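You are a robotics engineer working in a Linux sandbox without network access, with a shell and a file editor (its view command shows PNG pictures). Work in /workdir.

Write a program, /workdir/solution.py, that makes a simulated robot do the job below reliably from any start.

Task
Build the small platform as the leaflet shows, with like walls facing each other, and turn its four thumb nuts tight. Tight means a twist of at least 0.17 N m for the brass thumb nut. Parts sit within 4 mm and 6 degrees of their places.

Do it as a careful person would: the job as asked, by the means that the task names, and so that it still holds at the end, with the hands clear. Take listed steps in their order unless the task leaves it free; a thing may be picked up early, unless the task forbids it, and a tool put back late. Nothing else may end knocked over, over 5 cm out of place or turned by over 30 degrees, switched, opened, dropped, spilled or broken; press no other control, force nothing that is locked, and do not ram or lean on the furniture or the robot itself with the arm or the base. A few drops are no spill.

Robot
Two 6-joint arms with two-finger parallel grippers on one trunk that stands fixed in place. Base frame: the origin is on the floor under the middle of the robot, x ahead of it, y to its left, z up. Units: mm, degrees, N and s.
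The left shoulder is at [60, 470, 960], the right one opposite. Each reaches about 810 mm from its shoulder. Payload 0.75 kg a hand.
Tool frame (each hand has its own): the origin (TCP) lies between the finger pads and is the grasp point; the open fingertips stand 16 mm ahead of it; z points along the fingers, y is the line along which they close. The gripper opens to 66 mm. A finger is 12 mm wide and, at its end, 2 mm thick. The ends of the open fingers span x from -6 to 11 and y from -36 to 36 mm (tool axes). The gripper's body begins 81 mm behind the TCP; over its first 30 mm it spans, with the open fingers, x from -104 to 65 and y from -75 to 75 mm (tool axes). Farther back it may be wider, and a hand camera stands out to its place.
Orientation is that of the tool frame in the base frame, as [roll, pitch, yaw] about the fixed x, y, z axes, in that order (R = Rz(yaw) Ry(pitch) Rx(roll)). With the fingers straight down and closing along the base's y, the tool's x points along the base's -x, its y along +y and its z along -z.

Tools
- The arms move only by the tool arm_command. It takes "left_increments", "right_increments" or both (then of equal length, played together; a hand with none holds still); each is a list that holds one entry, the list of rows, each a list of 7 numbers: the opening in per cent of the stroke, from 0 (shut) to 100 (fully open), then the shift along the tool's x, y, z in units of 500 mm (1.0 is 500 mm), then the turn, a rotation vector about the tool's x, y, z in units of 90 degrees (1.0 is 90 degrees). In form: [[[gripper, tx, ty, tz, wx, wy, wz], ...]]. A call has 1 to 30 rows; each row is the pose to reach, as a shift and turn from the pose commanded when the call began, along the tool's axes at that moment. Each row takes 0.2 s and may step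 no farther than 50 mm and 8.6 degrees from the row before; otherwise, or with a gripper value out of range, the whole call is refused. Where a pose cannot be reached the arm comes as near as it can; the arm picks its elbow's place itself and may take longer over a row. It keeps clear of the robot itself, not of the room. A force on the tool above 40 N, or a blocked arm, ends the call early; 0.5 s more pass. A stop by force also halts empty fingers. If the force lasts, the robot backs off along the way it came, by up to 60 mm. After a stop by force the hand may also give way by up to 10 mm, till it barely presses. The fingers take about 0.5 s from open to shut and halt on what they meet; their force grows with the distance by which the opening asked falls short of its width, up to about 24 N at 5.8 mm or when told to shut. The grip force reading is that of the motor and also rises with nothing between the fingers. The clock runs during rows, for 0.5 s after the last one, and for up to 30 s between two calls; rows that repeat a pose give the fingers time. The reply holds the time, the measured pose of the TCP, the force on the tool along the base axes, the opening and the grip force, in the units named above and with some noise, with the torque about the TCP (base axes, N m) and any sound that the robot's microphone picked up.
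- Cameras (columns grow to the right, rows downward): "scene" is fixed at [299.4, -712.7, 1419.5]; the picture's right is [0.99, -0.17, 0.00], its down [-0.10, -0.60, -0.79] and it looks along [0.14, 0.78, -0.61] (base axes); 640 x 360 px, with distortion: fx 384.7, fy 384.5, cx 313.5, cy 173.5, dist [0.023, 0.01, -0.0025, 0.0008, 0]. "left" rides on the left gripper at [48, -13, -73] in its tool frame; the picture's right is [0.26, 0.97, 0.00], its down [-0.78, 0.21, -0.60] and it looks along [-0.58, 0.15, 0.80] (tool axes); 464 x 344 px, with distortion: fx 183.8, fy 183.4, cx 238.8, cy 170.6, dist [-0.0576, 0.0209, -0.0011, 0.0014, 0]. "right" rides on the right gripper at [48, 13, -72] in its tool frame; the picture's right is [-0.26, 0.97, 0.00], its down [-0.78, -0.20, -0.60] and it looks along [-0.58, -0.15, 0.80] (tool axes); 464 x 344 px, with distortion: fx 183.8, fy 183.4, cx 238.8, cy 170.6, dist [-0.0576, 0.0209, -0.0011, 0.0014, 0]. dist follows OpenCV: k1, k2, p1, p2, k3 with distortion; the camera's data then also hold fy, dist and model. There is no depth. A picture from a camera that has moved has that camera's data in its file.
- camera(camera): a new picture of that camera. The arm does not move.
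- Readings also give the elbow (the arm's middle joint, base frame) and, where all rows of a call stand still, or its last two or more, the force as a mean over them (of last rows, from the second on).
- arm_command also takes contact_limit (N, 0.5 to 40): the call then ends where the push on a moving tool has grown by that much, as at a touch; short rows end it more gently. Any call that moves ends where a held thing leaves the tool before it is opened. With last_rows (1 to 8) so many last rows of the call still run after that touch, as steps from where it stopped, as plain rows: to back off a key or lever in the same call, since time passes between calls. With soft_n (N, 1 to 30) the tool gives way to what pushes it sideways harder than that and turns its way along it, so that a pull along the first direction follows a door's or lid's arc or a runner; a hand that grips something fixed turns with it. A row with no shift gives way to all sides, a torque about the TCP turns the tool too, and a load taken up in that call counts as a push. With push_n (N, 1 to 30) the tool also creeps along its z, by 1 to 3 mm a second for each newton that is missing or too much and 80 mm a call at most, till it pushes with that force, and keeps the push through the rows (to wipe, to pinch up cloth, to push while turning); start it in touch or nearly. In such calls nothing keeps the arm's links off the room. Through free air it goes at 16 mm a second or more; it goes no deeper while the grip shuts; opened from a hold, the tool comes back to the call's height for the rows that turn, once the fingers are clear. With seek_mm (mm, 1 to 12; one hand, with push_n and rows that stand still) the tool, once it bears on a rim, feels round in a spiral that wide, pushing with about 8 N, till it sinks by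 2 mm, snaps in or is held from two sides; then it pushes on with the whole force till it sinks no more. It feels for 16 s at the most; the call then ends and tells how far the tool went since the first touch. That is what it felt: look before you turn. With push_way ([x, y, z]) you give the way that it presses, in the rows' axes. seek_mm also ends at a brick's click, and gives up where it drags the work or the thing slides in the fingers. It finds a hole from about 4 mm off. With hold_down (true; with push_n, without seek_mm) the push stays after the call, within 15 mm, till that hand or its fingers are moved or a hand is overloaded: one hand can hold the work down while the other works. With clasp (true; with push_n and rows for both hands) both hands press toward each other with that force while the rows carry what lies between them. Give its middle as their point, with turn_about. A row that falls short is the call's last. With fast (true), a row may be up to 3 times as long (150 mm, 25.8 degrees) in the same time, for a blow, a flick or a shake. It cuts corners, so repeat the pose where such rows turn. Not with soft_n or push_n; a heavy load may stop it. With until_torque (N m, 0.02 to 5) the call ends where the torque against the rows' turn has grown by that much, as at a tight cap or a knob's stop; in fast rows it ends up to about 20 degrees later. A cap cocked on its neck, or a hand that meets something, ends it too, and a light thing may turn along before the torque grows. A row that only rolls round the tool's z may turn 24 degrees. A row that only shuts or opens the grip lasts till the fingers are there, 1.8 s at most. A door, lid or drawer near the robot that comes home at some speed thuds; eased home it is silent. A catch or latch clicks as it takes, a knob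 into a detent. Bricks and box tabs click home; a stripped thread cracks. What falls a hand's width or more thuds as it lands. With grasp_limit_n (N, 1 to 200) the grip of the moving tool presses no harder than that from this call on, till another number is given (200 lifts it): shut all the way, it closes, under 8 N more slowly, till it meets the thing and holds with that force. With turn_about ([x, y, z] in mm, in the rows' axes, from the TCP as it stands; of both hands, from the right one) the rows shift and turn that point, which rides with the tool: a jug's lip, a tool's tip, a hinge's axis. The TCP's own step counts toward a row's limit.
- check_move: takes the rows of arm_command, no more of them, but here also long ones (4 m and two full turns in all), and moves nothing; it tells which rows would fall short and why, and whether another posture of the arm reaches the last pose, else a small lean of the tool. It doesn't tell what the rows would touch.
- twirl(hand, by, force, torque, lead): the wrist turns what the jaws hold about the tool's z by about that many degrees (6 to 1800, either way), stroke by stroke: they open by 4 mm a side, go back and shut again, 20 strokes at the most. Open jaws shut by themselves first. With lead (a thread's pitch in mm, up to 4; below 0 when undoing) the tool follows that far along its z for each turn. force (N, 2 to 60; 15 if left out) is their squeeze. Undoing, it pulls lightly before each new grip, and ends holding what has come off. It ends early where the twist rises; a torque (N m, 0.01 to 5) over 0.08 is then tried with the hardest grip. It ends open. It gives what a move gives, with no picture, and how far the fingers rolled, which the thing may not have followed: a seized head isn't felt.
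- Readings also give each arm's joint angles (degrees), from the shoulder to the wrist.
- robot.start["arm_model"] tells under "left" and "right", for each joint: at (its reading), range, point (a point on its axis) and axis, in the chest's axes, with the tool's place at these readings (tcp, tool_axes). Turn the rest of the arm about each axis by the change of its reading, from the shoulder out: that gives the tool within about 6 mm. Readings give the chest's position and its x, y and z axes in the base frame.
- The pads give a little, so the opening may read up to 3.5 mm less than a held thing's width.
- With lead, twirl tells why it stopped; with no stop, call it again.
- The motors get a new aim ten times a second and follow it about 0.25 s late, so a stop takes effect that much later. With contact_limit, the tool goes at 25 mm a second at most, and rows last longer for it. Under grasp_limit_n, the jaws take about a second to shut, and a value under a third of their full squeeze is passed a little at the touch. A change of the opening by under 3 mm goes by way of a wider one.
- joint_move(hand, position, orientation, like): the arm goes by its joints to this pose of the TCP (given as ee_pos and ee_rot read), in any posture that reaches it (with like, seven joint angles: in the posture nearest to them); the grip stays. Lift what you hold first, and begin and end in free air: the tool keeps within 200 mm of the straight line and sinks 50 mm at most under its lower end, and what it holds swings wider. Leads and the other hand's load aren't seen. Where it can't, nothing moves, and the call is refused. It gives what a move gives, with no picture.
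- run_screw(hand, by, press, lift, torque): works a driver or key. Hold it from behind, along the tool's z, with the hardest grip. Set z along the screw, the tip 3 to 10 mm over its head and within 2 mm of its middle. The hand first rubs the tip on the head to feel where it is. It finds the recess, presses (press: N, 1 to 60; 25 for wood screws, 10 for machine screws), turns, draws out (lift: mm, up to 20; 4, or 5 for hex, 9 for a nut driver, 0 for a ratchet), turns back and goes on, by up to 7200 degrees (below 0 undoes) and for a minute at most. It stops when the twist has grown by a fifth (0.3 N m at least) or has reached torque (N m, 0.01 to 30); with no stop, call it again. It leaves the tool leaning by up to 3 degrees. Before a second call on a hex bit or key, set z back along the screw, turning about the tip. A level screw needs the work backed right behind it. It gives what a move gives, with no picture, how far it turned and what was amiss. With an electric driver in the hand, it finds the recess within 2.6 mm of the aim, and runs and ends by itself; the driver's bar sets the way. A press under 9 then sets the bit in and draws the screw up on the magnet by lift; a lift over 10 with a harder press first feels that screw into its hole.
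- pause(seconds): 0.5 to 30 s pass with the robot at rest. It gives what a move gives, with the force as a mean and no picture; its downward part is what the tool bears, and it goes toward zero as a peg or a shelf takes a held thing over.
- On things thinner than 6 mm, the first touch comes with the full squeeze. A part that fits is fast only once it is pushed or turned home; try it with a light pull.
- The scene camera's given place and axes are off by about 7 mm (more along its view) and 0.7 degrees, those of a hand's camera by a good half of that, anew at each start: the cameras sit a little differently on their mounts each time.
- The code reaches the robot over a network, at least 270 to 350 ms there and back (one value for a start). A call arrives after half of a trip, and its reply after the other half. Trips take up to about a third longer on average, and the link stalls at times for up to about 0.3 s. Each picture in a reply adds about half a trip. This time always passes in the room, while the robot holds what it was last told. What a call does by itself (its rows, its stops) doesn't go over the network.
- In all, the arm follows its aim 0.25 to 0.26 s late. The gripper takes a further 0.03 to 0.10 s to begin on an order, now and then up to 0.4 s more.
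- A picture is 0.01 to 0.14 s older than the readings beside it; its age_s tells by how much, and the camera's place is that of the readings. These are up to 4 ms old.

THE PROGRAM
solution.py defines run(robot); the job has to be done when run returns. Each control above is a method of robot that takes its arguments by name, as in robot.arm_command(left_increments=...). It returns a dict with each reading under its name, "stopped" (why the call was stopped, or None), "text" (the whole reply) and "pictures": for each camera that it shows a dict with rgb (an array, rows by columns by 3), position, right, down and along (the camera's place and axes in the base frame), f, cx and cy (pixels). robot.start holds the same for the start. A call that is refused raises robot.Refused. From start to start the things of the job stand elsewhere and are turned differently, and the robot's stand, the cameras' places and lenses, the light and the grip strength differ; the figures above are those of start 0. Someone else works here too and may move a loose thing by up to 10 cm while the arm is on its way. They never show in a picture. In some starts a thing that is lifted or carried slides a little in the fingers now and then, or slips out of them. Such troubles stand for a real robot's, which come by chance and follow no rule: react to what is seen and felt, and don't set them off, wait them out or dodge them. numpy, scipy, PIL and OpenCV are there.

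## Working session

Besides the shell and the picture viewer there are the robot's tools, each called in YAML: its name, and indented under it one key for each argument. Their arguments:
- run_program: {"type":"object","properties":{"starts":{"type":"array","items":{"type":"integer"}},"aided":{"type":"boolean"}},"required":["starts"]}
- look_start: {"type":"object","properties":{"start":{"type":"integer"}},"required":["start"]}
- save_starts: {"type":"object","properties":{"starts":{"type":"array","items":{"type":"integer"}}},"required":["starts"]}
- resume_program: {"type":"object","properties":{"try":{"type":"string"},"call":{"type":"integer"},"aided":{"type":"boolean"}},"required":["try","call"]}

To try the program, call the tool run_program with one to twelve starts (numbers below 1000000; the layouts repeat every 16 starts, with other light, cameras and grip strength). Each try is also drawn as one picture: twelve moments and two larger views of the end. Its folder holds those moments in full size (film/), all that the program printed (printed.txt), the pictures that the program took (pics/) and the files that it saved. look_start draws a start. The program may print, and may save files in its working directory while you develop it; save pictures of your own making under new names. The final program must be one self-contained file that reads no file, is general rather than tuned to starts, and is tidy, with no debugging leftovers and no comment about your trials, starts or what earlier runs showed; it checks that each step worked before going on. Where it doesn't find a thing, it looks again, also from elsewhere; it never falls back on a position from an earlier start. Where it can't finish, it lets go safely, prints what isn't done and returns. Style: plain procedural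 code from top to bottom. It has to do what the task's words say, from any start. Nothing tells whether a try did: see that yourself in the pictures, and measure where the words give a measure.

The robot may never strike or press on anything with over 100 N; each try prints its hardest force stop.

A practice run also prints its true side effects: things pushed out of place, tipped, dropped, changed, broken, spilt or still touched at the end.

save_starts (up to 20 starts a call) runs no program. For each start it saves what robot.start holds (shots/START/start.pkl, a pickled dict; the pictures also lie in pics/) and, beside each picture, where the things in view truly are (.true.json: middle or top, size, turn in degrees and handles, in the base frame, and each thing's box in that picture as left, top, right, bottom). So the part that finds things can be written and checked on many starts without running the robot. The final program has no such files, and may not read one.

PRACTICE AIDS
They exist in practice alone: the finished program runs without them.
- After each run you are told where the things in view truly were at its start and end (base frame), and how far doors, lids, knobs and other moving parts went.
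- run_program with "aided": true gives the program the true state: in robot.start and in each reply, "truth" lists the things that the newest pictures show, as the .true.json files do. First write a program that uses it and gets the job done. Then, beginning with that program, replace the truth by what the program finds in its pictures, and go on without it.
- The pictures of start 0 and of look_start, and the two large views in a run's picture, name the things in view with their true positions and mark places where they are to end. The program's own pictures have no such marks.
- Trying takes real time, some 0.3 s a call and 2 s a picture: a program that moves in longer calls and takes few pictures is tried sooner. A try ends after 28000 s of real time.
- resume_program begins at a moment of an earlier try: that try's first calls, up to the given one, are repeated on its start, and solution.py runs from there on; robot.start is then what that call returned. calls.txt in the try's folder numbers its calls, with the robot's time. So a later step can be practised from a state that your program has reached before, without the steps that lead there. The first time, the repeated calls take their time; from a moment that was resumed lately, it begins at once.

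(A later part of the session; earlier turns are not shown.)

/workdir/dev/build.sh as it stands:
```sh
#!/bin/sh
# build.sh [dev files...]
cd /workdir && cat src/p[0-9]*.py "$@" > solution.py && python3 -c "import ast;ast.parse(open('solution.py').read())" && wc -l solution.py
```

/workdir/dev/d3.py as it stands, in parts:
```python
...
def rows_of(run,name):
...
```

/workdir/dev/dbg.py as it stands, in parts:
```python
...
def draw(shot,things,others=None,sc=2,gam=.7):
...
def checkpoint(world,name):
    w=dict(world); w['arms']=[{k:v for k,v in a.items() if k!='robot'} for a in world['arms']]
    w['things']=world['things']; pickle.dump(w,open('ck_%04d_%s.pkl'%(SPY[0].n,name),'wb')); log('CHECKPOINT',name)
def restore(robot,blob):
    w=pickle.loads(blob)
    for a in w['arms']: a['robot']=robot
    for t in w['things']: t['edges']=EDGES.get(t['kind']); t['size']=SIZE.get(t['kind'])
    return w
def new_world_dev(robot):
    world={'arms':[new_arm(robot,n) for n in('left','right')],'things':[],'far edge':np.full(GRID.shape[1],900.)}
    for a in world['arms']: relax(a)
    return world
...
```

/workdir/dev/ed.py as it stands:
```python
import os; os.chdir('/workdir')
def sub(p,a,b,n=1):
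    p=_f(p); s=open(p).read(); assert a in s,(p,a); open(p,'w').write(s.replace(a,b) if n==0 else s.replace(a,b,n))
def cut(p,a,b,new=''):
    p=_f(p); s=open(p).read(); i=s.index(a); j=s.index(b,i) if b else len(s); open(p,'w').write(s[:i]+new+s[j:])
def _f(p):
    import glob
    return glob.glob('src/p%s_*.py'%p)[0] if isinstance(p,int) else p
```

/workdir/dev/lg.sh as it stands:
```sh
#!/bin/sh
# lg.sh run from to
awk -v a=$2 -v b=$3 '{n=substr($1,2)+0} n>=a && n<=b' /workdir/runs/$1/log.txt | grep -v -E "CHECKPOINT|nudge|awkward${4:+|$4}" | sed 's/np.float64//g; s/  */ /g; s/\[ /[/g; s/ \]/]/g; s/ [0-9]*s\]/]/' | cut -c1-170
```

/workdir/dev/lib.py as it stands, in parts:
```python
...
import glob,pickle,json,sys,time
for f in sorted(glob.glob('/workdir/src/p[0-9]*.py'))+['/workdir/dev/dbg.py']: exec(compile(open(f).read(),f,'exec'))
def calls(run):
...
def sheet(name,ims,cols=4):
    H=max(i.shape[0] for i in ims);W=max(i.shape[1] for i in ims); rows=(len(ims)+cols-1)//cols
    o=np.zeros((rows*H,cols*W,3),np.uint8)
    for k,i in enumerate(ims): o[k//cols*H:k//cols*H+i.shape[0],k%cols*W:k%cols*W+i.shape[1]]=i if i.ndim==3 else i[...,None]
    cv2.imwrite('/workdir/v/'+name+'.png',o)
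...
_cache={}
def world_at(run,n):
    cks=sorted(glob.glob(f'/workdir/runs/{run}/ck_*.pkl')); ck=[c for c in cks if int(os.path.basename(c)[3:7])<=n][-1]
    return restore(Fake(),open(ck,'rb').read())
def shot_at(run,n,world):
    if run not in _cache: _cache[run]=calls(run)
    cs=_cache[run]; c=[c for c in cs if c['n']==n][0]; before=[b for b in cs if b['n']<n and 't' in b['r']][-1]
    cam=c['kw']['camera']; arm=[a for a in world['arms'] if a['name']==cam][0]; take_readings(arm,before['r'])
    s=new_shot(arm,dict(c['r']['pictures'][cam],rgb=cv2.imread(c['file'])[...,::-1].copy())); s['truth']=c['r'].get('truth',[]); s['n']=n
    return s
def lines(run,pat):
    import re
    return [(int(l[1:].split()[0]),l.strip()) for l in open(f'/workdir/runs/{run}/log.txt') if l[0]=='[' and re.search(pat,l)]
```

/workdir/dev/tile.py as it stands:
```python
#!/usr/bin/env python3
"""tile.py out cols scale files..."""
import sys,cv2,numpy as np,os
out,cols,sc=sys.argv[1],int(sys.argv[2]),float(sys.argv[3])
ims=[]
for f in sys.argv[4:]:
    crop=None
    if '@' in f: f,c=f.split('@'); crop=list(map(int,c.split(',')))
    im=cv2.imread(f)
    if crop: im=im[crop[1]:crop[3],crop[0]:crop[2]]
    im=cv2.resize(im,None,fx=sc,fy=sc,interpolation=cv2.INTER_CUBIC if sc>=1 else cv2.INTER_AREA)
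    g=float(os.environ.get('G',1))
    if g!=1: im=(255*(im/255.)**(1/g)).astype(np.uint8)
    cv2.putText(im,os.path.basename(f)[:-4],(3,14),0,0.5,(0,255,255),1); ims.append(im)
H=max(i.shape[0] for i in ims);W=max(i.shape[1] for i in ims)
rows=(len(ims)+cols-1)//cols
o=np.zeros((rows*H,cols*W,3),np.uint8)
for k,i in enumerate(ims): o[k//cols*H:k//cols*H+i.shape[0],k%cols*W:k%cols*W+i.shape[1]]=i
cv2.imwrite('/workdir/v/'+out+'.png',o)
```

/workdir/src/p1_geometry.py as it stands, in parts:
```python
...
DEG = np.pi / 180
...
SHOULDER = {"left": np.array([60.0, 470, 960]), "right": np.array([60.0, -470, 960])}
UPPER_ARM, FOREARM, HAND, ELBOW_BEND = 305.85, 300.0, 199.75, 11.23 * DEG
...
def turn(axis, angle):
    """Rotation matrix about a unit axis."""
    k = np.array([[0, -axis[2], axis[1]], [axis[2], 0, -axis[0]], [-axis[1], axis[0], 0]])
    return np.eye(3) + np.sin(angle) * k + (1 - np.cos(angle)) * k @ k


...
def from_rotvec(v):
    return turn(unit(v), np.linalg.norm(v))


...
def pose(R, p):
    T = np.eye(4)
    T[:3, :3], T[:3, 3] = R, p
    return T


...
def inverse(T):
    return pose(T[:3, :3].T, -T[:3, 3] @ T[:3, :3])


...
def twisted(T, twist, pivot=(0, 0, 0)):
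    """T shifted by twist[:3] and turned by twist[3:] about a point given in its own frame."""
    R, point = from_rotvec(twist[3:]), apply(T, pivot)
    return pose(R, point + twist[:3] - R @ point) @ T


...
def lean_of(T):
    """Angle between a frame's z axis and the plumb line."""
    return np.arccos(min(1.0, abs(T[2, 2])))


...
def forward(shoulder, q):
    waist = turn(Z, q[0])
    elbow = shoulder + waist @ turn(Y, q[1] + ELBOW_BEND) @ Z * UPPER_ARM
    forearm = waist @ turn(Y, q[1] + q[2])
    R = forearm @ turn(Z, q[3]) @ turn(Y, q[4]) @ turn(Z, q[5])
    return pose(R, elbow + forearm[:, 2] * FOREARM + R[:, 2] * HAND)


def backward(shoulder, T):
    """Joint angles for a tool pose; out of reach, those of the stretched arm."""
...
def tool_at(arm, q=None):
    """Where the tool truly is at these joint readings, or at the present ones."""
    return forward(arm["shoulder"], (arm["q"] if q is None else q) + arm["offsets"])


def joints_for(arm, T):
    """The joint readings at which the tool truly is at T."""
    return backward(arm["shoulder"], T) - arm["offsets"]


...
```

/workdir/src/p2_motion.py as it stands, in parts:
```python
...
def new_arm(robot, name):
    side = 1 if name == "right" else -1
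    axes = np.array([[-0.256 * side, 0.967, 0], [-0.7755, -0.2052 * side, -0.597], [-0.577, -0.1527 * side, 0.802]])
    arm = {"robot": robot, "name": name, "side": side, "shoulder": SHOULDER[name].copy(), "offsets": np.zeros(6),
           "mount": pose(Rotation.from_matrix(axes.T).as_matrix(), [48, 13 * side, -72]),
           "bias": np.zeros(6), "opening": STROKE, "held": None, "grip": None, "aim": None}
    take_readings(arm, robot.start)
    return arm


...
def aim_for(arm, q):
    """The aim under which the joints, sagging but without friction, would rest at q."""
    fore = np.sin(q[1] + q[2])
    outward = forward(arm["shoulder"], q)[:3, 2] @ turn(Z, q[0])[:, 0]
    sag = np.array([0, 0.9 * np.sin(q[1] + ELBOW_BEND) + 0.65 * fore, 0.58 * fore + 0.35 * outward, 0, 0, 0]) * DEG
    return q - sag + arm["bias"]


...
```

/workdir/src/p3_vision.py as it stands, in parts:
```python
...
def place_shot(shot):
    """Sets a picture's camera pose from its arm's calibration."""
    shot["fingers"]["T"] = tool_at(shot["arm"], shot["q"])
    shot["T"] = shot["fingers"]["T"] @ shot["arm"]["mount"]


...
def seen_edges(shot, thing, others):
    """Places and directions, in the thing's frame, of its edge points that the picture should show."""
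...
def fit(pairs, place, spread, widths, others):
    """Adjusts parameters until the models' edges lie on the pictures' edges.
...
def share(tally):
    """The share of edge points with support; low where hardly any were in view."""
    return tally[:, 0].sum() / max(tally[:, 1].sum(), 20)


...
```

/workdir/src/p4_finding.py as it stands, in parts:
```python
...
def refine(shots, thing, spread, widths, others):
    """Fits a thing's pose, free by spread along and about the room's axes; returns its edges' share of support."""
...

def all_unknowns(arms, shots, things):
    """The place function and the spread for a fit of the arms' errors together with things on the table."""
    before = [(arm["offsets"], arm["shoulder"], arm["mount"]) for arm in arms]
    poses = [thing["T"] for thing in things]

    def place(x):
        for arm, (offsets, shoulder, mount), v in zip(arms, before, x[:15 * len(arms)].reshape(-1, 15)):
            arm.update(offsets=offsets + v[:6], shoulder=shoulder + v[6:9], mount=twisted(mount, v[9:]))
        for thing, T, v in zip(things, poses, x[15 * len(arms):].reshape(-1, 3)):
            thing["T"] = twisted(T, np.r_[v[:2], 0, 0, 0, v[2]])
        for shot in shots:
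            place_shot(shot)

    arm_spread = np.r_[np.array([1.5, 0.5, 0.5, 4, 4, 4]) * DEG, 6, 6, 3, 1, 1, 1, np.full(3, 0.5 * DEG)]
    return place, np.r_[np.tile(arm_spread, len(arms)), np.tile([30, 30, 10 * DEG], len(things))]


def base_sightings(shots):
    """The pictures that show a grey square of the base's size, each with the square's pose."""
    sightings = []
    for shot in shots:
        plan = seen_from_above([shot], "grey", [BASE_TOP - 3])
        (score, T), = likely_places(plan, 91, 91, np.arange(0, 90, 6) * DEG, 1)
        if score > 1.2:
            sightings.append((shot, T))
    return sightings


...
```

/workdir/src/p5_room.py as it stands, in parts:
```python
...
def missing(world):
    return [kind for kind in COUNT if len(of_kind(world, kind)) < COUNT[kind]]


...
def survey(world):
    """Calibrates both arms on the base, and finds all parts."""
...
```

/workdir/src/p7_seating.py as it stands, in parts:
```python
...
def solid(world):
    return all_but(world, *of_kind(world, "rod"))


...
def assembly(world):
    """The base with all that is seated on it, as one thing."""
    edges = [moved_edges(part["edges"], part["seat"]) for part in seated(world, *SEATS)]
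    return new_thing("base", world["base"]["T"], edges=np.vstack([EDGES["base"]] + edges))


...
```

View /workdir/v/a.png

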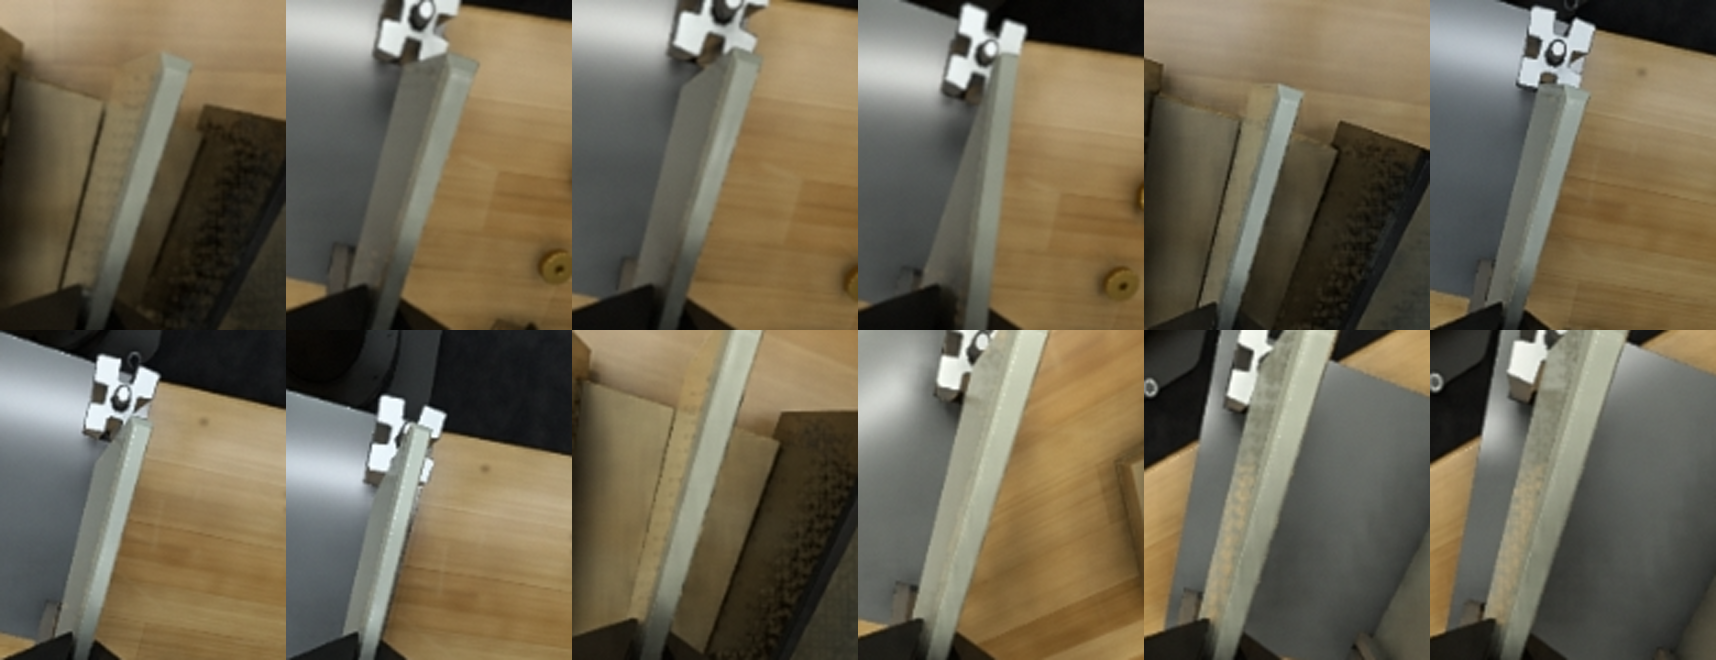

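```bash
cd /workdir; cat > dev/d4.py <<'E'
exec(open('/workdir/dev/lib.py').read())
for run,last in (('022_start0',330),('022_start4',260),('022_start1',198)):
    print(run); w=None
    for n,l in lines(run,r'  base |locate'):
        if n>last: break
        w=world_at(run,n); held='base' in l.split(']')[1][:8]
        if not held:
            try: w=world_at(run,n+1)
            except Exception: pass
        for m in ([n] if held else [n-4,n-2,n]):
            try: s=shot_at(run,m,w)
            except Exception as e: continue
            whole=assembly(w); oth=[t for t in solid(w)]
            refine([s],whole,[3,3,0,0,0,DEG],(3,2,1.2),oth); T0=whole['T']
            sup=refine([s],whole,[3,3,3,0,0,DEG],(1.5,1,.7,.6),oth)
            T=tool_at(s['arm']); cnt=len(seen_edges(s,whole,oth)[0])
            if sup>.55 and cnt>100: print('%4d %5s %s r%4.0f z%4.0f tilt%3.0f gap%3.0f n%4d sup %.2f dz %5.1f'%(m,s['arm']['name'],'HELD' if held and s['gap']<30 else 'free',np.linalg.norm((T[:3,3]-s['arm']['shoulder'])[:2]),T[2,3],lean_of(T)/DEG,s['gap'],cnt,sup,whole['T'][2,3]-740))
E
python3 dev/d4.py | sort -s -k2,2 -k3,3 | awk '{print}' > /tmp/o.txt; python3 dev/d4.py | awk '/022/{r=$1;next}{print r,$0}' | sed 's/r /r/' | sort -k1,1 -k3,3 -k4,4 -k5,5 | awk '{k=$1" "$3" "$4; if(k!=p){printf "\n%s: ",k; p=k}; printf "%s:%s ",$5,$NF}'; echo; dev/lg.sh 022_start0 222 258
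```

```text
022_start0 left HELD: r448:0.9 
022_start0 left free: r402:0.3 r405:0.3 r406:0.5 r407:0.5 r407:0.7 r427:0.2 r430:0.2 r430:0.4 r431:0.2 r432:0.5 r490:1.1 r492:1.2 r494:1.0 r495:1.2 r496:1.1 r616:0.3 
022_start0 right HELD: r625:0.3 r664:1.2 r666:1.1 r668:0.9 
022_start0 right free: r613:1.3 r614:0.5 r630:1.6 
022_start1 left HELD: r493:-1.1 
022_start1 left free: r406:0.5 r408:0.8 r425:0.6 r426:0.6 r487:0.6 r489:1.3 r577:0.8 
022_start1 right HELD: r499:-0.0 r554:0.4 
022_start1 right free: r494:0.3 r494:0.4 r494:0.4 r507:0.7 r508:0.4 r510:0.7 r565:0.2 r565:0.4 r565:0.5 
022_start4 left free: r456:0.7 r478:0.9 r542:1.1 r576:0.6 
022_start4 right HELD: r473:0.1 r534:0.5 r602:0.1 
022_start4 right free: r468:-0.2 r468:0.0 r469:-0.0 r470:0.0 r484:0.8 r485:0.5 r485:0.5 r486:0.4 r539:0.0 r540:-0.1 r540:-0.1 r541:0.2 
[227] locate right 3 0.77 [428. 132.4 740.] rv[0. 0. 42.1] moved [0.4 -0.8 0.] rv[0. 0. 0.3] T(-4.0 1.4 0.0 y132 t0)
[227] inspect post 0.82 [0.04 -0.25 0.74] T(-3.7 0.8 0.7 y41 t0)
[227] plan post [(10.4)]
[229] pick post right 40 [698.9 -183.7 740.] rv[0. 0. 20.4] 0.88 [0.5 -0. 0.] rv[0. 0. -0.3] T(-3.6 1.4 0.0 y110 t0)
[232] shut 24.6 [0.56 -2.62 0.55]
[234] grip 0.8 [0.8 -1.5 0.1] rv[-0.6 -0.8 -0.2] gap 24.6 T(-4.0 1.6 -0.5 y110 t1)
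[236] grip 0.79 [0. -0.4 0.2] rv[-0.1 0.5 0.2] gap 24.6 T(-3.5 0.2 2.7 y132 t1)
[236] base 264 0.84 [0.1 -1.3 0.] rv[0. 0. 0.3]
[239] touch [-0.88 0.77 -4.4] [0.6 1.6 0.9]
[241] grip 0.81 [-0. -0. -0.] rv[0.1 0.1 0.1] gap 24.6 T(-3.2 0.1 2.8 y132 t1)
[241] in -5.180293807578323 [1.1 3.7 0.1]
[242] down 79 [-1.94 0.37 77.75] [1.5 2.3 -0.3]
[243] down 43 [-1.85 0.39 43.27] [-0.1 1.8 0.6]
[244] down 8 [-2.38 0.68 9.2] [0.8 1.1 1.2]
[245] down -3 [-1.43 2.6 2.81] [-0.4 0. 4.4]
[246] wiggle [-1.48 2.48 2.91] [-1.8 -3.5 1.4]
[247] grip 0.84 [-0.4 0. 0.5] rv[0.1 -0.2 -0.4] gap 24.6 T(-4.3 1.2 2.8 y132 t1)
[248] down -3 [-0.75 2.57 2.79] [-1.2 -2.5 5.]
[249] wiggle [-0.85 2.29 2.89] [-0.9 -5.1 2.]
[250] grip 0.82 [0.1 0.1 -0.2] rv[0.1 -0.2 -0.1] gap 24.6 T(-4.1 1.5 3.0 y132 t0)
[251] down -3 [-0.58 2.61 2.92] [-2.9 -6. 2.2]
[252] wiggle [-1.04 3.18 2.69] [-1.2 -2.9 1.6]
[253] grip 0.8 [0. -0. -0.] rv[0. -0.3 -0.1] gap 24.6 T(-4.2 1.7 2.7 y132 t0)
[254] down -3 [-0.36 3.75 2.56] [-1.3 0.7 9.8]
[255] wiggle [-1.53 3.16 2.87] [-1.1 -1.8 1.2]
[256] grip 0.81 [0. 0. -0.2] rv[0.2 -0.3 -0.] gap 24.6 T(-3.9 1.4 3.0 y132 t0)
[256] TROUBLE in seat the post does not go all the way down
```

```bash
cd /workdir; python3 dev/tile.py a 4 1.1 $(for n in 0234 0236 0247; do echo $(ls runs/022_start0/snap_$n* | head -1)@330,0,700,420; done) $(ls runs/022_start4/snap_0[01]* | sed -n 3p)@330,0,700,420; for r in 0 1 4 13; do grep -E "grip|pick" runs/022_start$r/log.txt | grep -B1 -A2 "pick" | grep -E "grip|pick" | awk '/pick/{printf "\n%s %s %s %s:",$1,$4,$5,$6; k=0; next}{k++; if(k<=2) printf " %s",$(NF-2)}'; done
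```

```text
[59 post left 20: 1.3 1.1
[79 post right 0: -0.0 2.6
[97 nut left 0: -0.6 -0.7
[114 nut left 0: -1.1 -0.4
[148 post left 0: 1.6 1.2
[174 post left 20: 1.8 0.7
[202 post right 30: 0.8 2.2
[229 post right 40: -0.5 2.7
[371 post right 40: -0.7 2.6
[514 post right 40: -0.8 2.2
[658 post right 40: -0.7 2.9
[805 post left 0: 1.8 2.2
[831 panel left 0: -0.8 -0.9
[858 panel left 0: -1.2 -0.3
[981 panel left 0:
[59 nut left 0: -1.7 0.0
[91 post right 0: -0.6 0.1
[117 post right 10: 0.4 1.2
[147 post right 30: 0.4 0.9
[174 post left 30: -0.1 1.2
[200 panel left 0: 8.9 6.7
[342 panel left 10:
[379 panel left 10: 83.0
[422 panel left 0: 0.3 -0.6
[60 post right 10: 0.1 -0.1
[75 post right 50: -1.6 -0.4
[95 nut left 0: -1.2 -1.6
[110 nut left 0: -1.2 -2.8
[143 post right 0: -0.9 1.1
[173 post right 10: 0.1 0.7
[199 post right 20: -0.5 0.5
[230 post right 30: -0.6 0.4
[262 panel left 0: -0.0 0.6
[89 post right 0: -0.4 -0.4
[104 post right 0: -0.3 -1.6
[138 post right 0: -1.3 -1.0
[164 post right 0: -0.1 -0.4
[191 post right 10: -0.5 -0.0
```

View /workdir/v/a.png

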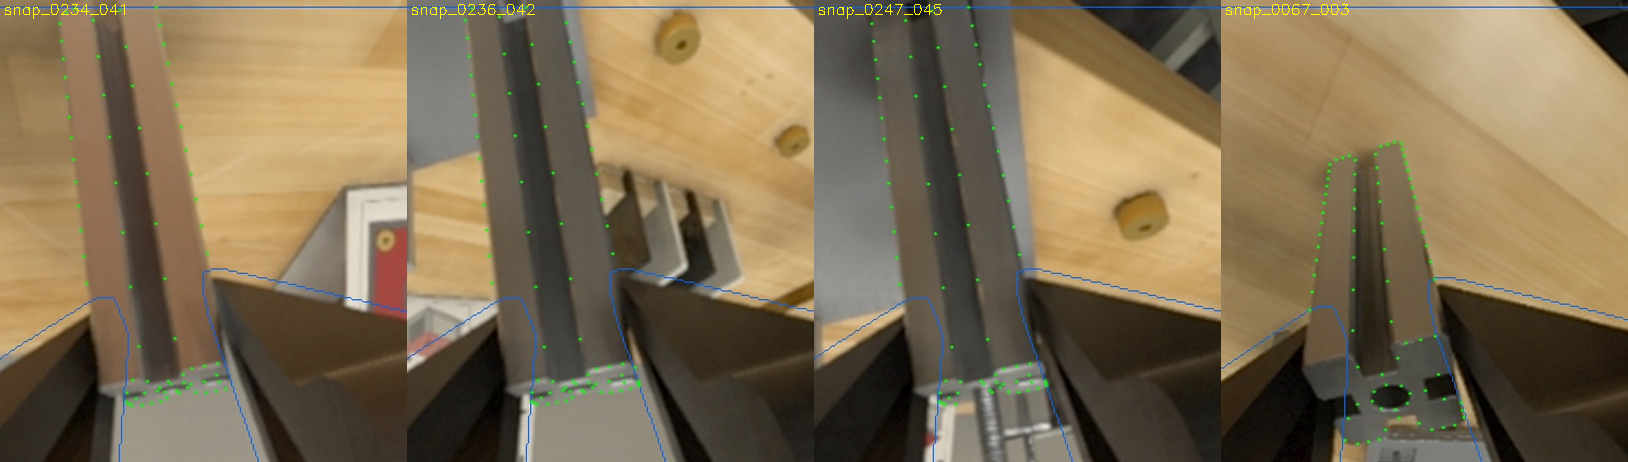

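```bash
cd /workdir; cat > dev/d5.py <<'E'
exec(open('/workdir/dev/lib.py').read())
def tool_at(arm,q=None):
    q=(arm['q'] if q is None else q)+arm['offsets']; e=arm.get('extra',np.zeros(5))
    fore=np.sin(q[1]+q[2]); out=np.sin(q[1]+q[2]+q[4]); up=np.sin(q[1]+ELBOW_BEND)
    q=q+np.array([0,e[2]*(.9*up+.65*fore+.2*out-1),e[3]*(.58*fore+.35*out-.55)/.6,0,e[4]*out,0])
    return pose(from_rotvec(np.r_[e[:2],0]),arm['shoulder'])@forward(Z*0,q)
for run in sys.argv[1:]:
    first=lines(run,'CHECKPOINT')[0][0]
    for label,sp in (('plain',[1e-6]*5),('tilt',[.7,.7,1e-6,1e-6,1e-6]),('flex',[1e-6,1e-6,.7,.7,1]),('both',[.7,.7,.7,.7,1])):
        w=world_at(run,first); arms=w['arms']; cs=_cache.setdefault(run,calls(run))
        shots=[shot_at(run,c['n'],w) for c in cs if c['name']=='camera' and c['n']<=first]
        marks=[t for t in w['things'] if t['kind'] in('base','plate','post','nut')]
        pairs=[(s,t) for s in shots for t in marks if len(seen_edges(s,t,w['things'])[0])>25]; fing=[(s,s['fingers']) for s in shots]
        pl,spread=all_unknowns(arms,shots,marks)
        def place(x):
            arms[0]['extra'],arms[1]['extra']=x[-10:-5],x[-5:]; pl(x[:-10])
        t=fit(pairs+fing,place,np.r_[spread,np.tile(sp,2)*DEG],(1.2,.8,.6,.5,.4,.4),w['things'])
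        print(run,label,'%.4f'%share(t[:len(pairs)]),*[(a['extra']/DEG) for a in arms],'sh',*[(a['shoulder']-SHOULDER[a['name']]).round(1) for a in arms],flush=True)
E
(python3 dev/d5.py 022_start0 022_start4 > /tmp/a.txt & python3 dev/d5.py 022_start1 022_start13 > /tmp/b.txt; wait); cat /tmp/a.txt /tmp/b.txt
```

```text
022_start0 plain 0.7000 [ 0. -0. -0. -0. -0.] [-0. -0.  0. -0. -0.] sh [1.1 2.2 2.1] [-0.4 -2.   4.1]
022_start0 tilt 0.7114 [-0.15 -0.34 -0.   -0.   -0.  ] [ 0.1  -0.58 -0.   -0.   -0.  ] sh [1.  1.9 0.5] [-0.8 -1.8  1.4]
022_start0 flex 0.7027 [ 0.   -0.    0.    0.69 -0.61] [-0.   -0.    0.1  -0.08 -0.14] sh [1.1 2.5 2.6] [-0.4 -2.3  4.1]
022_start0 both 0.7131 [-0.2  -0.38 -0.1   0.45 -0.33] [ 0.06 -0.56 -0.04  0.08 -0.15] sh [1.  2.2 1. ] [-0.8 -2.   2.1]
022_start4 plain 0.7306 [ 0. -0. -0.  0.  0.] [-0. -0.  0. -0. -0.] sh [ 0.  -0.5  2.3] [0.1 0.3 0.5]
022_start4 tilt 0.7404 [-0.01 -0.42 -0.    0.    0.  ] [-0.03 -0.21  0.   -0.   -0.  ] sh [-0.2 -0.8  1.2] [ 0.   0.6 -0.1]
022_start4 flex 0.7314 [ 0.   -0.   -0.03 -0.2   0.18] [-0.   -0.    0.1  -0.17 -0.01] sh [-0.  -0.5  2.4] [0.2 0.3 0.1]
022_start4 both 0.7414 [-0.1  -0.49 -0.12 -0.04  0.17] [-0.09 -0.15  0.06  0.12 -0.15] sh [-0.3 -0.7  1.4] [ 0.1  0.6 -0.3]
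022_start1 plain 0.7510 [-0.  0.  0.  0. -0.] [-0. -0. -0. -0. -0.] sh [0.6 1.7 2.1] [-1.  -0.8  0.9]
022_start1 tilt 0.7612 [-0.44  0.15  0.    0.    0.  ] [-0.2   0.12 -0.   -0.   -0.  ] sh [0.6 2.1 2.4] [-0.9 -1.   1.1]
022_start1 flex 0.7528 [-0.    0.    0.12  0.39 -0.34] [-0.   -0.   -0.05 -0.44  0.19] sh [0.6 1.8 1.6] [-1.  -0.9  1.1]
022_start1 both 0.7629 [-0.42  0.16  0.04  0.17 -0.14] [-0.2   0.13 -0.02 -0.27  0.04] sh [0.6 2.1 2.3] [-1.  -1.   1.1]
022_start13 plain 0.7139 [ 0. -0. -0. -0. -0.] [-0.  0. -0.  0.  0.] sh [ 2.5 -1.3  1.8] [-1.9  0.2 -2.2]
022_start13 tilt 0.7196 [ 0.19 -0.1  -0.   -0.   -0.  ] [-0.15  0.25 -0.    0.    0.  ] sh [ 2.4 -1.5  1.2] [-1.8  0.5 -1.1]
022_start13 flex 0.7151 [ 0.   -0.   -0.12  0.21 -0.14] [ 0.    0.   -0.15 -0.22  0.2 ] sh [ 2.4 -1.1  2.3] [-2.   0.  -1.5]
022_start13 both 0.7185 [ 0.19 -0.1  -0.07  0.29 -0.23] [-0.09  0.19 -0.08 -0.22  0.18] sh [ 2.3 -1.4  1.5] [-1.8  0.4 -0.9]
```

```bash
cd /workdir
python3 - <<'E'
exec(open('dev/ed.py').read())
sub(1,'''    return forward(arm["shoulder"], (arm["q"] if q is None else q) + arm["offsets"])''','''    return pose(arm["tilt"], arm["shoulder"]) @ forward(Z * 0, (arm["q"] if q is None else q) + arm["offsets"])''')
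sub(1,'''    return backward(arm["shoulder"], T) - arm["offsets"]''','''    return backward(Z * 0, inverse(pose(arm["tilt"], arm["shoulder"])) @ T) - arm["offsets"]''')
sub(2,'''"bias": np.zeros(6), "opening"''','''"tilt": np.eye(3), "opening"''')
sub(2,''' + arm["bias"]''','')
cut(4,'def all_unknowns','def base_sightings','''def all_unknowns(arms, shots, things):
    """The place function and the spread for a fit of the arms' errors together with things on the table."""
    arm_spread = np.r_[np.array([1.5, 0.5, 0.5, 4, 4, 4, 0.5, 0.5]) * DEG, 6, 6, 3, 1, 1, 1, np.full(3, 0.5 * DEG)]
    before, poses = [dict(arm) for arm in arms], [thing["T"] for thing in things]

    def place(x):
        of_arms, of_things = np.split(x, [len(arm_spread) * len(arms)])
        for arm, old, v in zip(arms, before, of_arms.reshape(len(arms), -1)):
            arm.update(offsets=old["offsets"] + v[:6], tilt=from_rotvec(np.r_[v[6:8], 0]) @ old["tilt"],
                       shoulder=old["shoulder"] + v[8:11], mount=twisted(old["mount"], v[11:]))
        for thing, T, v in zip(things, poses, of_things.reshape(-1, 3)):
            thing["T"] = twisted(T, np.r_[v[:2], 0, 0, 0, v[2]])
        for shot in shots:
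            place_shot(shot)

    return place, np.r_[np.tile(arm_spread, len(arms)), np.tile([30, 30, 10 * DEG], len(things))]


''')
sub('dev/dbg.py',"    for a in w['arms']: a['robot']=robot\n","    for a in w['arms']: a['robot']=robot; a.setdefault('tilt',np.eye(3))\n")
E
cat > dev/d5.py <<'E'
exec(open('/workdir/dev/lib.py').read())
N=20
def tool_at(arm,q=None):
    q=(arm['q'] if q is None else q); e=arm.get('extra',np.zeros(N)); q=q+arm['offsets']+e[6:12]*(q-np.array([0,.3,1.3,0,1.3,0]))
    waist=turn(Z,q[0]); up=waist@turn(X,e[12])@turn(Y,q[1]+ELBOW_BEND); elbow=waist@np.array([e[16],e[17],0])+up@Z*(UPPER_ARM+e[3])
    fore=up@turn(X,e[13])@turn(Z,e[14])@turn(Y,q[2]-ELBOW_BEND); R=fore@turn(Z,q[3])@turn(Y,q[4])@turn(X,e[15])@turn(Z,q[5])
    return pose(arm['tilt'],arm['shoulder'])@pose(R,elbow+fore[:,2]*(FOREARM+e[4])+R@np.array([e[18],e[19],HAND+e[5]]))
def S(**k):
    s=np.full(N,1e-9)
    for a,v in k.items(): s[{'f':[0],'c':[1,2],'l':[3,4,5],'g':list(range(6,12)),'ax':[12,13,14,15],'o':[16,17],'t':[18,19]}[a]]=v
    return s
for run in sys.argv[1:]:
    first=lines(run,'CHECKPOINT')[0][0]
    for label,sp in (('plain',S()),('lens',S(f=.01,c=2)),('links',S(l=2)),('gain',S(g=.01)),('axes',S(ax=.01,o=2)),('tool',S(t=2))):
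        w=world_at(run,first); arms=w['arms']; cs=_cache.setdefault(run,calls(run))
        shots=[shot_at(run,c['n'],w) for c in cs if c['name']=='camera' and c['n']<=first]
        for s in shots: s['f0'],s['c0']=s['focal'],s['centre']
        marks=[t for t in w['things'] if t['kind'] in('base','plate','post','nut')]
        pairs=[(s,t) for s in shots for t in marks if len(seen_edges(s,t,w['things'])[0])>25]; fing=[(s,s['fingers']) for s in shots]
        pl,spread=all_unknowns(arms,shots,marks); k=np.flatnonzero(sp>1e-8); n=len(k)
        if label=='lens':
            for f in (-.006,.006):
                for s in shots: s['focal']=s['f0']*(1+f)
                t=fit(pairs+fing,pl,spread,(1.2,.8,.6,.5,.4,.4),w['things']); print(run,'focal',f,'%.4f'%share(t[:len(pairs)]))
            continue
        def place(x):
            for i in (0,1): arms[i]['extra']=np.eye(N)[:,k]@x[len(spread)+i*n:len(spread)+(i+1)*n]
            pl(x[:len(spread)])
        t=fit(pairs+fing,place,np.r_[spread,np.tile(sp[k],2)],(1.2,.8,.6,.5,.4,.4),w['things'])
        sc=np.where(sp[k]<.1,100,1)
        print(run,label,'%.4f'%share(t[:len(pairs)]),*[(a['extra'][k]*sc) for a in arms],flush=True)
E
(python3 dev/d5.py 022_start0 022_start4 > /tmp/a.txt & python3 dev/d5.py 022_start1 022_start13 > /tmp/b.txt; wait); cat /tmp/a.txt /tmp/b.txt
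```

```text
022_start0 plain 0.7114 [] []
022_start0 focal -0.006 0.6906
022_start0 focal 0.006 0.7067
022_start0 links 0.7134 [-0.46  0.54  0.98] [-0.04  0.36  0.71]
022_start0 gain 0.7164 [-0.02 -0.11  0.06  0.11 -0.05 -0.1 ] [ 0.1   0.03 -0.09  0.1   0.28 -0.05]
022_start0 axes 0.7131 [-0.55 -0.08 -0.01  0.4   1.38 -0.44] [-0.03  0.03  0.04  0.1   0.66  0.3 ]
022_start0 tool 0.7135 [0.04 0.18] [0.03 0.64]
022_start4 plain 0.7409 [] []
022_start4 focal -0.006 0.7239
022_start4 focal 0.006 0.7289
022_start4 links 0.7409 [ 0.45  0.71 -0.21] [ 0.53 -0.    0.17]
022_start4 gain 0.7414 [ 0.23 -0.05 -0.1  -0.13  0.03 -0.02] [0.08 0.24 0.14 0.03 0.02 0.01]
022_start4 axes 0.7439 [-0.09  0.09  0.05  0.42  1.01  0.4 ] [ 0.06  0.    0.1   0.49 -0.2   0.81]
022_start4 tool 0.7413 [0.01 0.02] [0.1  0.45]
022_start1 plain 0.7617 [] []
022_start1 focal -0.006 0.7442
022_start1 focal 0.006 0.7554
022_start1 links 0.7637 [ 0.91 -0.68 -0.16] [-0.29  0.38  1.2 ]
022_start1 gain 0.7639 [ 0.06 -0.03 -0.16 -0.12  0.1  -0.06] [-0.   -0.01  0.05  0.24  0.06 -0.02]
022_start1 axes 0.7660 [-0.06 -0.12 -0.04  0.03  0.34  0.41] [-0.02  0.14 -0.   -0.3   0.14  1.88]
022_start1 tool 0.7630 [0.02 0.4 ] [-0.33  0.28]
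022_start13 plain 0.7198 [] []
022_start13 focal -0.006 0.7027
022_start13 focal 0.006 0.7105
022_start13 links 0.7192 [ 0.42 -0.28  0.52] [-0.81  1.    0.38]
022_start13 gain 0.7208 [ 0.03 -0.1  -0.15  0.09  0.29 -0.04] [-0.03 -0.21 -0.09  0.19 -0.12  0.02]
022_start13 axes 0.7177 [-0.05 -0.04  0.21  0.09  0.57  0.37] [-0.12 -0.    0.06 -0.08  0.85  0.18]
022_start13 tool 0.7199 [0.26 0.01] [-0.02  0.11]
```

```bash
cd /workdir; cat > dev/d6.py <<'E'
__name__='x'
exec(open('/workdir/dev/d3.py').read())
def place_shot(shot):
    shot["fingers"]["T"] = tool_at(shot["arm"], shot["q"]-shot.get('dir',0)*shot['arm'].get('extra',np.zeros(6)))
    shot["T"] = shot["fingers"]["T"] @ shot["arm"]["mount"]
for run in sys.argv[1:]:
    first=lines(run,'CHECKPOINT')[0][0]
    w=world_at(run,first); arms=w['arms']; cs=_cache.setdefault(run,calls(run))
    shots=[shot_at(run,c['n'],w) for c in cs if c['name']=='camera' and c['n']<=first]
    D={n:rows_of(run,n) for n in('left','right')}
    for s in shots:
        A=np.vstack([d['aims'] for d in D[s['arm']['name']] if d['n']<s['n']]); q=A[0].copy(); b=q.copy(); f=np.array([.3,.8,.5,.25,.25,.4])
        for a in A: q=np.clip(q,a-f,a+f); b=np.clip(b,q-.1,q+.1)
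        s['dir']=(q-b)/.1
    marks=[t for t in w['things'] if t['kind'] in('base','plate','post','nut')]
    pairs=[(s,t) for s in shots for t in marks if len(seen_edges(s,t,w['things'])[0])>25]; fing=[(s,s['fingers']) for s in shots]
    pl,spread=all_unknowns(arms,shots,marks)
    def place(x):
        arms[0]['extra'],arms[1]['extra']=x[-12:-6],x[-6:]; pl(x[:-12])
    t=fit(pairs+fing,place,np.r_[spread,np.full(12,.2*DEG)],(1.2,.8,.6,.5,.4,.4),w['things'])
    print(run,'%.4f'%share(t[:len(pairs)]),*[(a['extra']/DEG) for a in arms],flush=True)
E
(python3 dev/d6.py 022_start0 022_start4 > /tmp/a.txt & python3 dev/d6.py 022_start1 022_start13 > /tmp/b.txt; wait); cat /tmp/a.txt /tmp/b.txt
```

```text
022_start0 0.7171 [-0.01 -0.01 -0.02 -0.02  0.02 -0.02] [-0.01 -0.01  0.02 -0.01 -0.    0.08]
022_start4 0.7435 [ 0.02 -0.01  0.01  0.    0.01  0.02] [-0.    0.    0.01 -0.01  0.01 -0.02]
022_start1 0.7668 [-0.   -0.03 -0.01 -0.01  0.01 -0.08] [-0.01 -0.    0.   -0.    0.01  0.04]
022_start13 0.7219 [ 0.   -0.01 -0.02 -0.01 -0.01  0.01] [-0.01 -0.01 -0.02 -0.02 -0.01  0.02]
```

```bash
cd /workdir; cat runs/022_start*/log.txt | grep TEXT | cut -d']' -f2- | sed 's/[0-9.]\+/N/g' | sort | uniq -c | sort -rn | cut -c1-260 | head; grep -c . runs/022_start0/calls.txt; sed -n 228,236p runs/022_start0/calls.txt | cut -c1-250; cat runs/022_start13/printed.txt | head; dev/lg.sh 022_start13 0 230 "grip|base|down|touch| in |shut|wiggle"
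```

```text
    201  TEXT stops so far: N, the hardest at N N
      2  TEXT stopped in row N (left hand): the force on the tool passed its limit at N N (the readings are from after the stop); the commanded pose is now the measured one
984
228 544.0 s arm_command
229 544.3 s camera
230 547.3 s arm_command
231 548.8 s arm_command
232 550.0 s arm_command
233 552.3 s arm_command
234 552.7 s camera
235 558.3 s arm_command
236 558.7 s camera
no post is to be had for the next step; looking again
no post is to be had for the next step; looking again
no post is to be had for the next step; looking again
no post is to be had for the next step; looking again
no post is to be had for the next step; looking again
no post is to be had for the next step; looking again
twists []
[57] calibrated 0.842275903288792
[57] found plate [487.5 -383.2 756.] rv[0. 0. 19.3] 0.81
[57] found post [480.2 -208.1 740.] rv[0. 0. 1.2] 0.85
[57] found post [564.5 -144.3 740.] rv[0. 0. -35.3] 0.85
[57] found post [318.3 -221.1 740.] rv[0. 0. -31.2] 0.8
[57] found nut [600.4 -205.7 740.] rv[0. 0. 0.] 0.85
[57] found nut [524.8 -193.2 740.] rv[0. 0. 0.] 0.8
[57] found nut [344.5 372.6 740.] rv[0. 0. 0.] 0.79
[57] found nut [379.3 163.7 740.] rv[0. 0. 0.] 0.78
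[87] calibrated 0.7958110984979351
[87] pull plan 6.8 [[435.0, 65.0], [357.0, -67.0], [303.0, -212.0]] [369.2 -142.9 740.] rv[0. 0. 91.]
[89] pick post right 0 [318.7 -220.5 740.] rv[0. 0. 59.1] 0.87 [0.2 -0.1 0.] rv[0. 0. -0.4] T(-0.2 1.6 0.0 y-122 t0)
[102] put [590. -520. 740.] rv[0. 0. -5.4] stands 0.81 [0.2 0.5 0.] rv[0. 0. -0.9]
[102] pull plan 5.3 [[435.0, 65.0], [358.0, -66.0], [306.0, -214.0]] [371.6 -144.3 740.] rv[0. 0. 92.]
[104] pick post right 0 [479.7 -207.9 740.] rv[0. 0. 1.3] 0.81 [-0.1 0. 0.] rv[0. 0. -0.9] T(-0.5 3.1 0.0 y-89 t0)
[117] put [370. -520. 740.] rv[0. 0. -9.1] stands 0.87 [-3.1 0.2 0.] rv[0. 0. -0.2]
[117] pull plan 3.8 [[435.0, 65.0], [352.0, -83.0], [302.0, -212.0]] [368.9 -143.8 740.] rv[0. 0. 90.6]
[126] pull right 19 gap 4.9
[127] leg [-3.31 7.14 5.88] 5.0 [1.4 4.6 -0.2]
[128] leg [1.67 4.98 5.69] 5.1 [2.5 6.2 -0.3]
[136] locate right 3 0.87 [362.3 -129.4 740.] rv[0. 0. 98.1] moved [9.5 8.2 0.] rv[0. 0. 7.5] T(-0.7 1.6 0.0 y-83 t0)
[136] plan post [(0.0), (0.0), (1.6)]
[138] pick post right 0 [367. -519.4 740.] rv[0. 0. -9.4] 0.85 [0.8 -0.1 0.] rv[0. 0. -0.1] T(3.7 2.5 0.0 y-100 t0)
[162] locate right 3 0.85 [362.3 -129.4 740.] rv[0. 0. 98.] moved [0.1 0.4 0.] rv[0. 0. 0.] T(-0.7 1.6 0.0 y-83 t0)
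[162] inspect post 0.83 [-0.25 0.43 -1.47] T(-2.2 1.5 -1.5 y6 t0)
[162] plan post [(0.0), (1.6)]
[164] pick post right 0 [590.2 -519.6 740.] rv[0. 0. -6.3] 0.82 [0.5 0.2 0.] rv[0. 0. 0.3] T(3.7 4.6 0.0 y174 t0)
[189] locate right 3 0.85 [362.2 -129.7 740.] rv[0. 0. 98.] moved [-0.5 0.1 0.] rv[0. 0. -0.1] T(-0.8 1.3 0.0 y-83 t0)
[189] inspect post 0.84 [-0.13 -0.2 -0.81] T(-0.4 0.9 -0.8 y-173 t0)
[189] plan post [(1.6)]
[191] pick post right 10 [564.4 -144.2 740.] rv[0. 0. 55.8] 0.86 [0.5 0. 0.] rv[0. 0. -0.2] T(-0.4 4.2 0.0 y55 t0)
[220] locate right 3 0.83 [362.1 -129.5 740.] rv[0. 0. 98.1] moved [-0.2 -0.2 0.] rv[0. 0. -0.1] T(-0.9 1.5 0.0 y-83 t0)
[220] inspect post 0.83 [0.49 0.27 -0.47] T(-0.1 2.5 -0.5 y8 t0)
[220] plan post []
[220] TROUBLE no post is to be had for the next step
[229] locate right 3 0.83 [362.3 -129.6 740.] rv[0. 0. 98.1] moved [-0.1 -0.1 0.] rv[0. 0. 0.] T(-0.7 1.4 0.0 y-83 t0)
```

```bash
cd /workdir; python3 - <<'E'
exec(open('/workdir/dev/lib.py').read())
run='022_start13'; w=world_at(run,87); cs=calls(run)
shots=[shot_at(run,c['n'],w) for c in cs if c['name']=='camera' and c['n']<=87 and c['kw']['camera']=='left']
print(len(shots)); 
for t in {(t['name'],tuple(t['centre']),t['yaw']) for s in shots for t in s['truth'] if 'wall' in t['name'] or 'rack' in t['name'] or 'post' in t['name']}: print(t)
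sheet('a',[draw(s,[t for t in w['things'] if t['edges'] is not None],w['things'],sc=1) for s in [shots[k] for k in (1,3,4,5,13,14,15,16,19)]],3)
E
```

```text
20
('slotted post', (565.0, -148.0, 790.0), 55.0)
('black wall panel', (631.0, 153.0, 795.0), 30.0)
('slotted post', (480.0, -211.0, 790.0), -89.0)
('white wall panel', (611.0, 187.0, 795.0), 30.0)
('black wall panel', (591.0, 222.0, 795.0), 30.0)
('slotted post', (319.0, -222.0, 790.0), -122.0)
('slotted post', (678.0, 56.0, 790.0), -178.0)
('panel rack', (601.0, 205.0, 755.0), -60.0)
('white wall panel', (571.0, 257.0, 795.0), 30.0)
```

View /workdir/v/a.png

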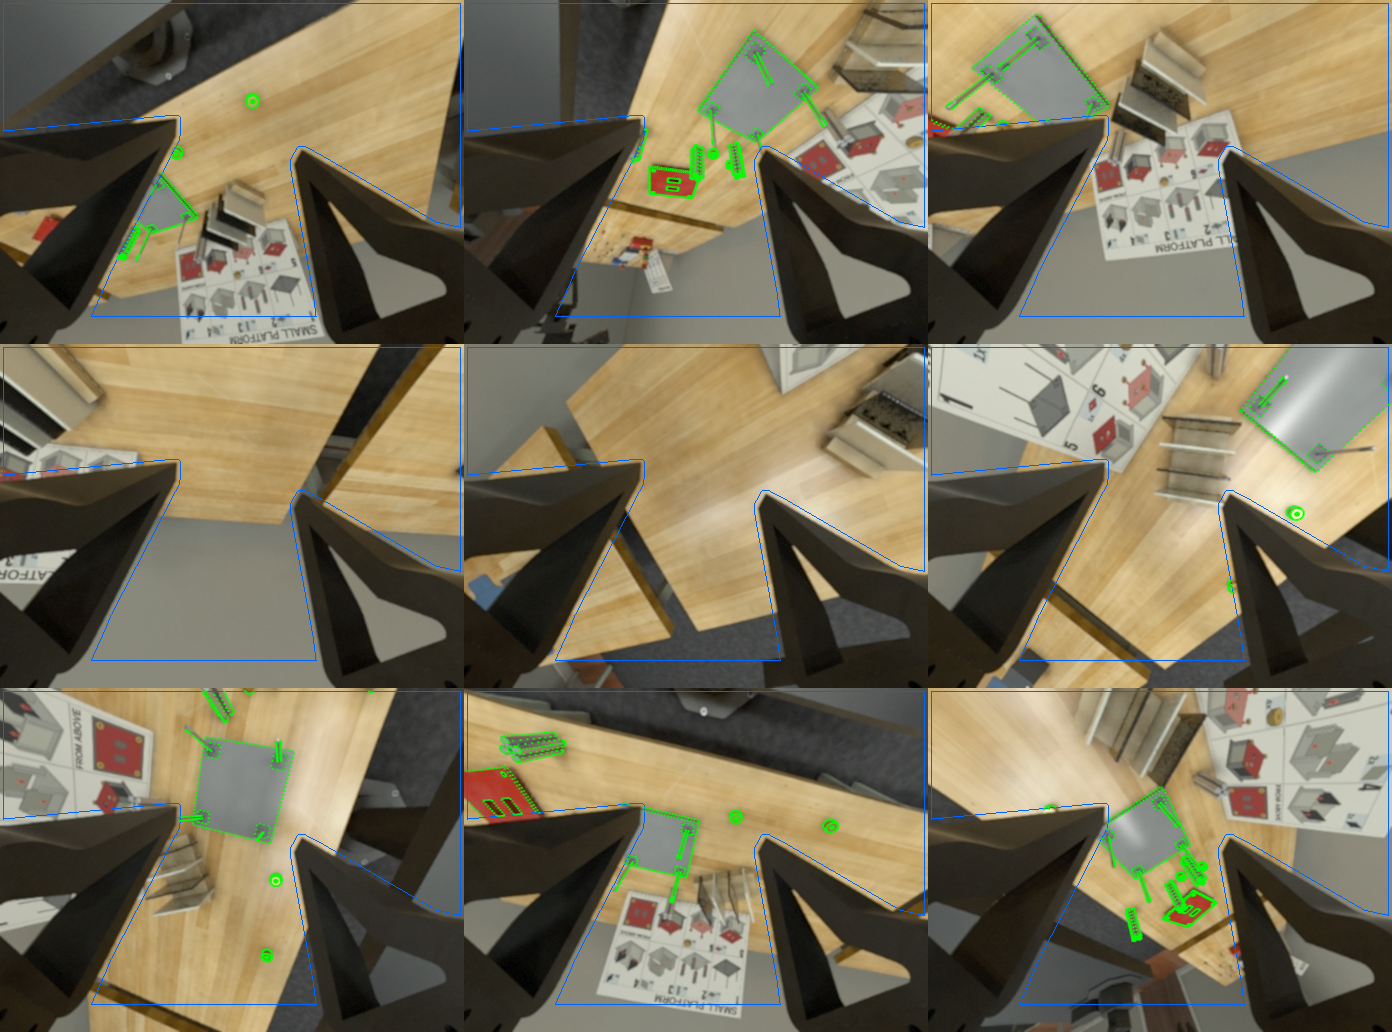

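```bash
cd /workdir
cat > dev/xs.py <<'E'
def main(robot):
    world=new_world_dev(robot); survey(world); checkpoint(world,'survey'); print(robot.n,missing(world))
E
dev/build.sh dev/dbg.py dev/xs.py; du -sh runs; df -h . | tail -1
```

```text
1794 solution.py
1.2G	runs
/dev/vda        252G  2.6G   79G   4% /
```

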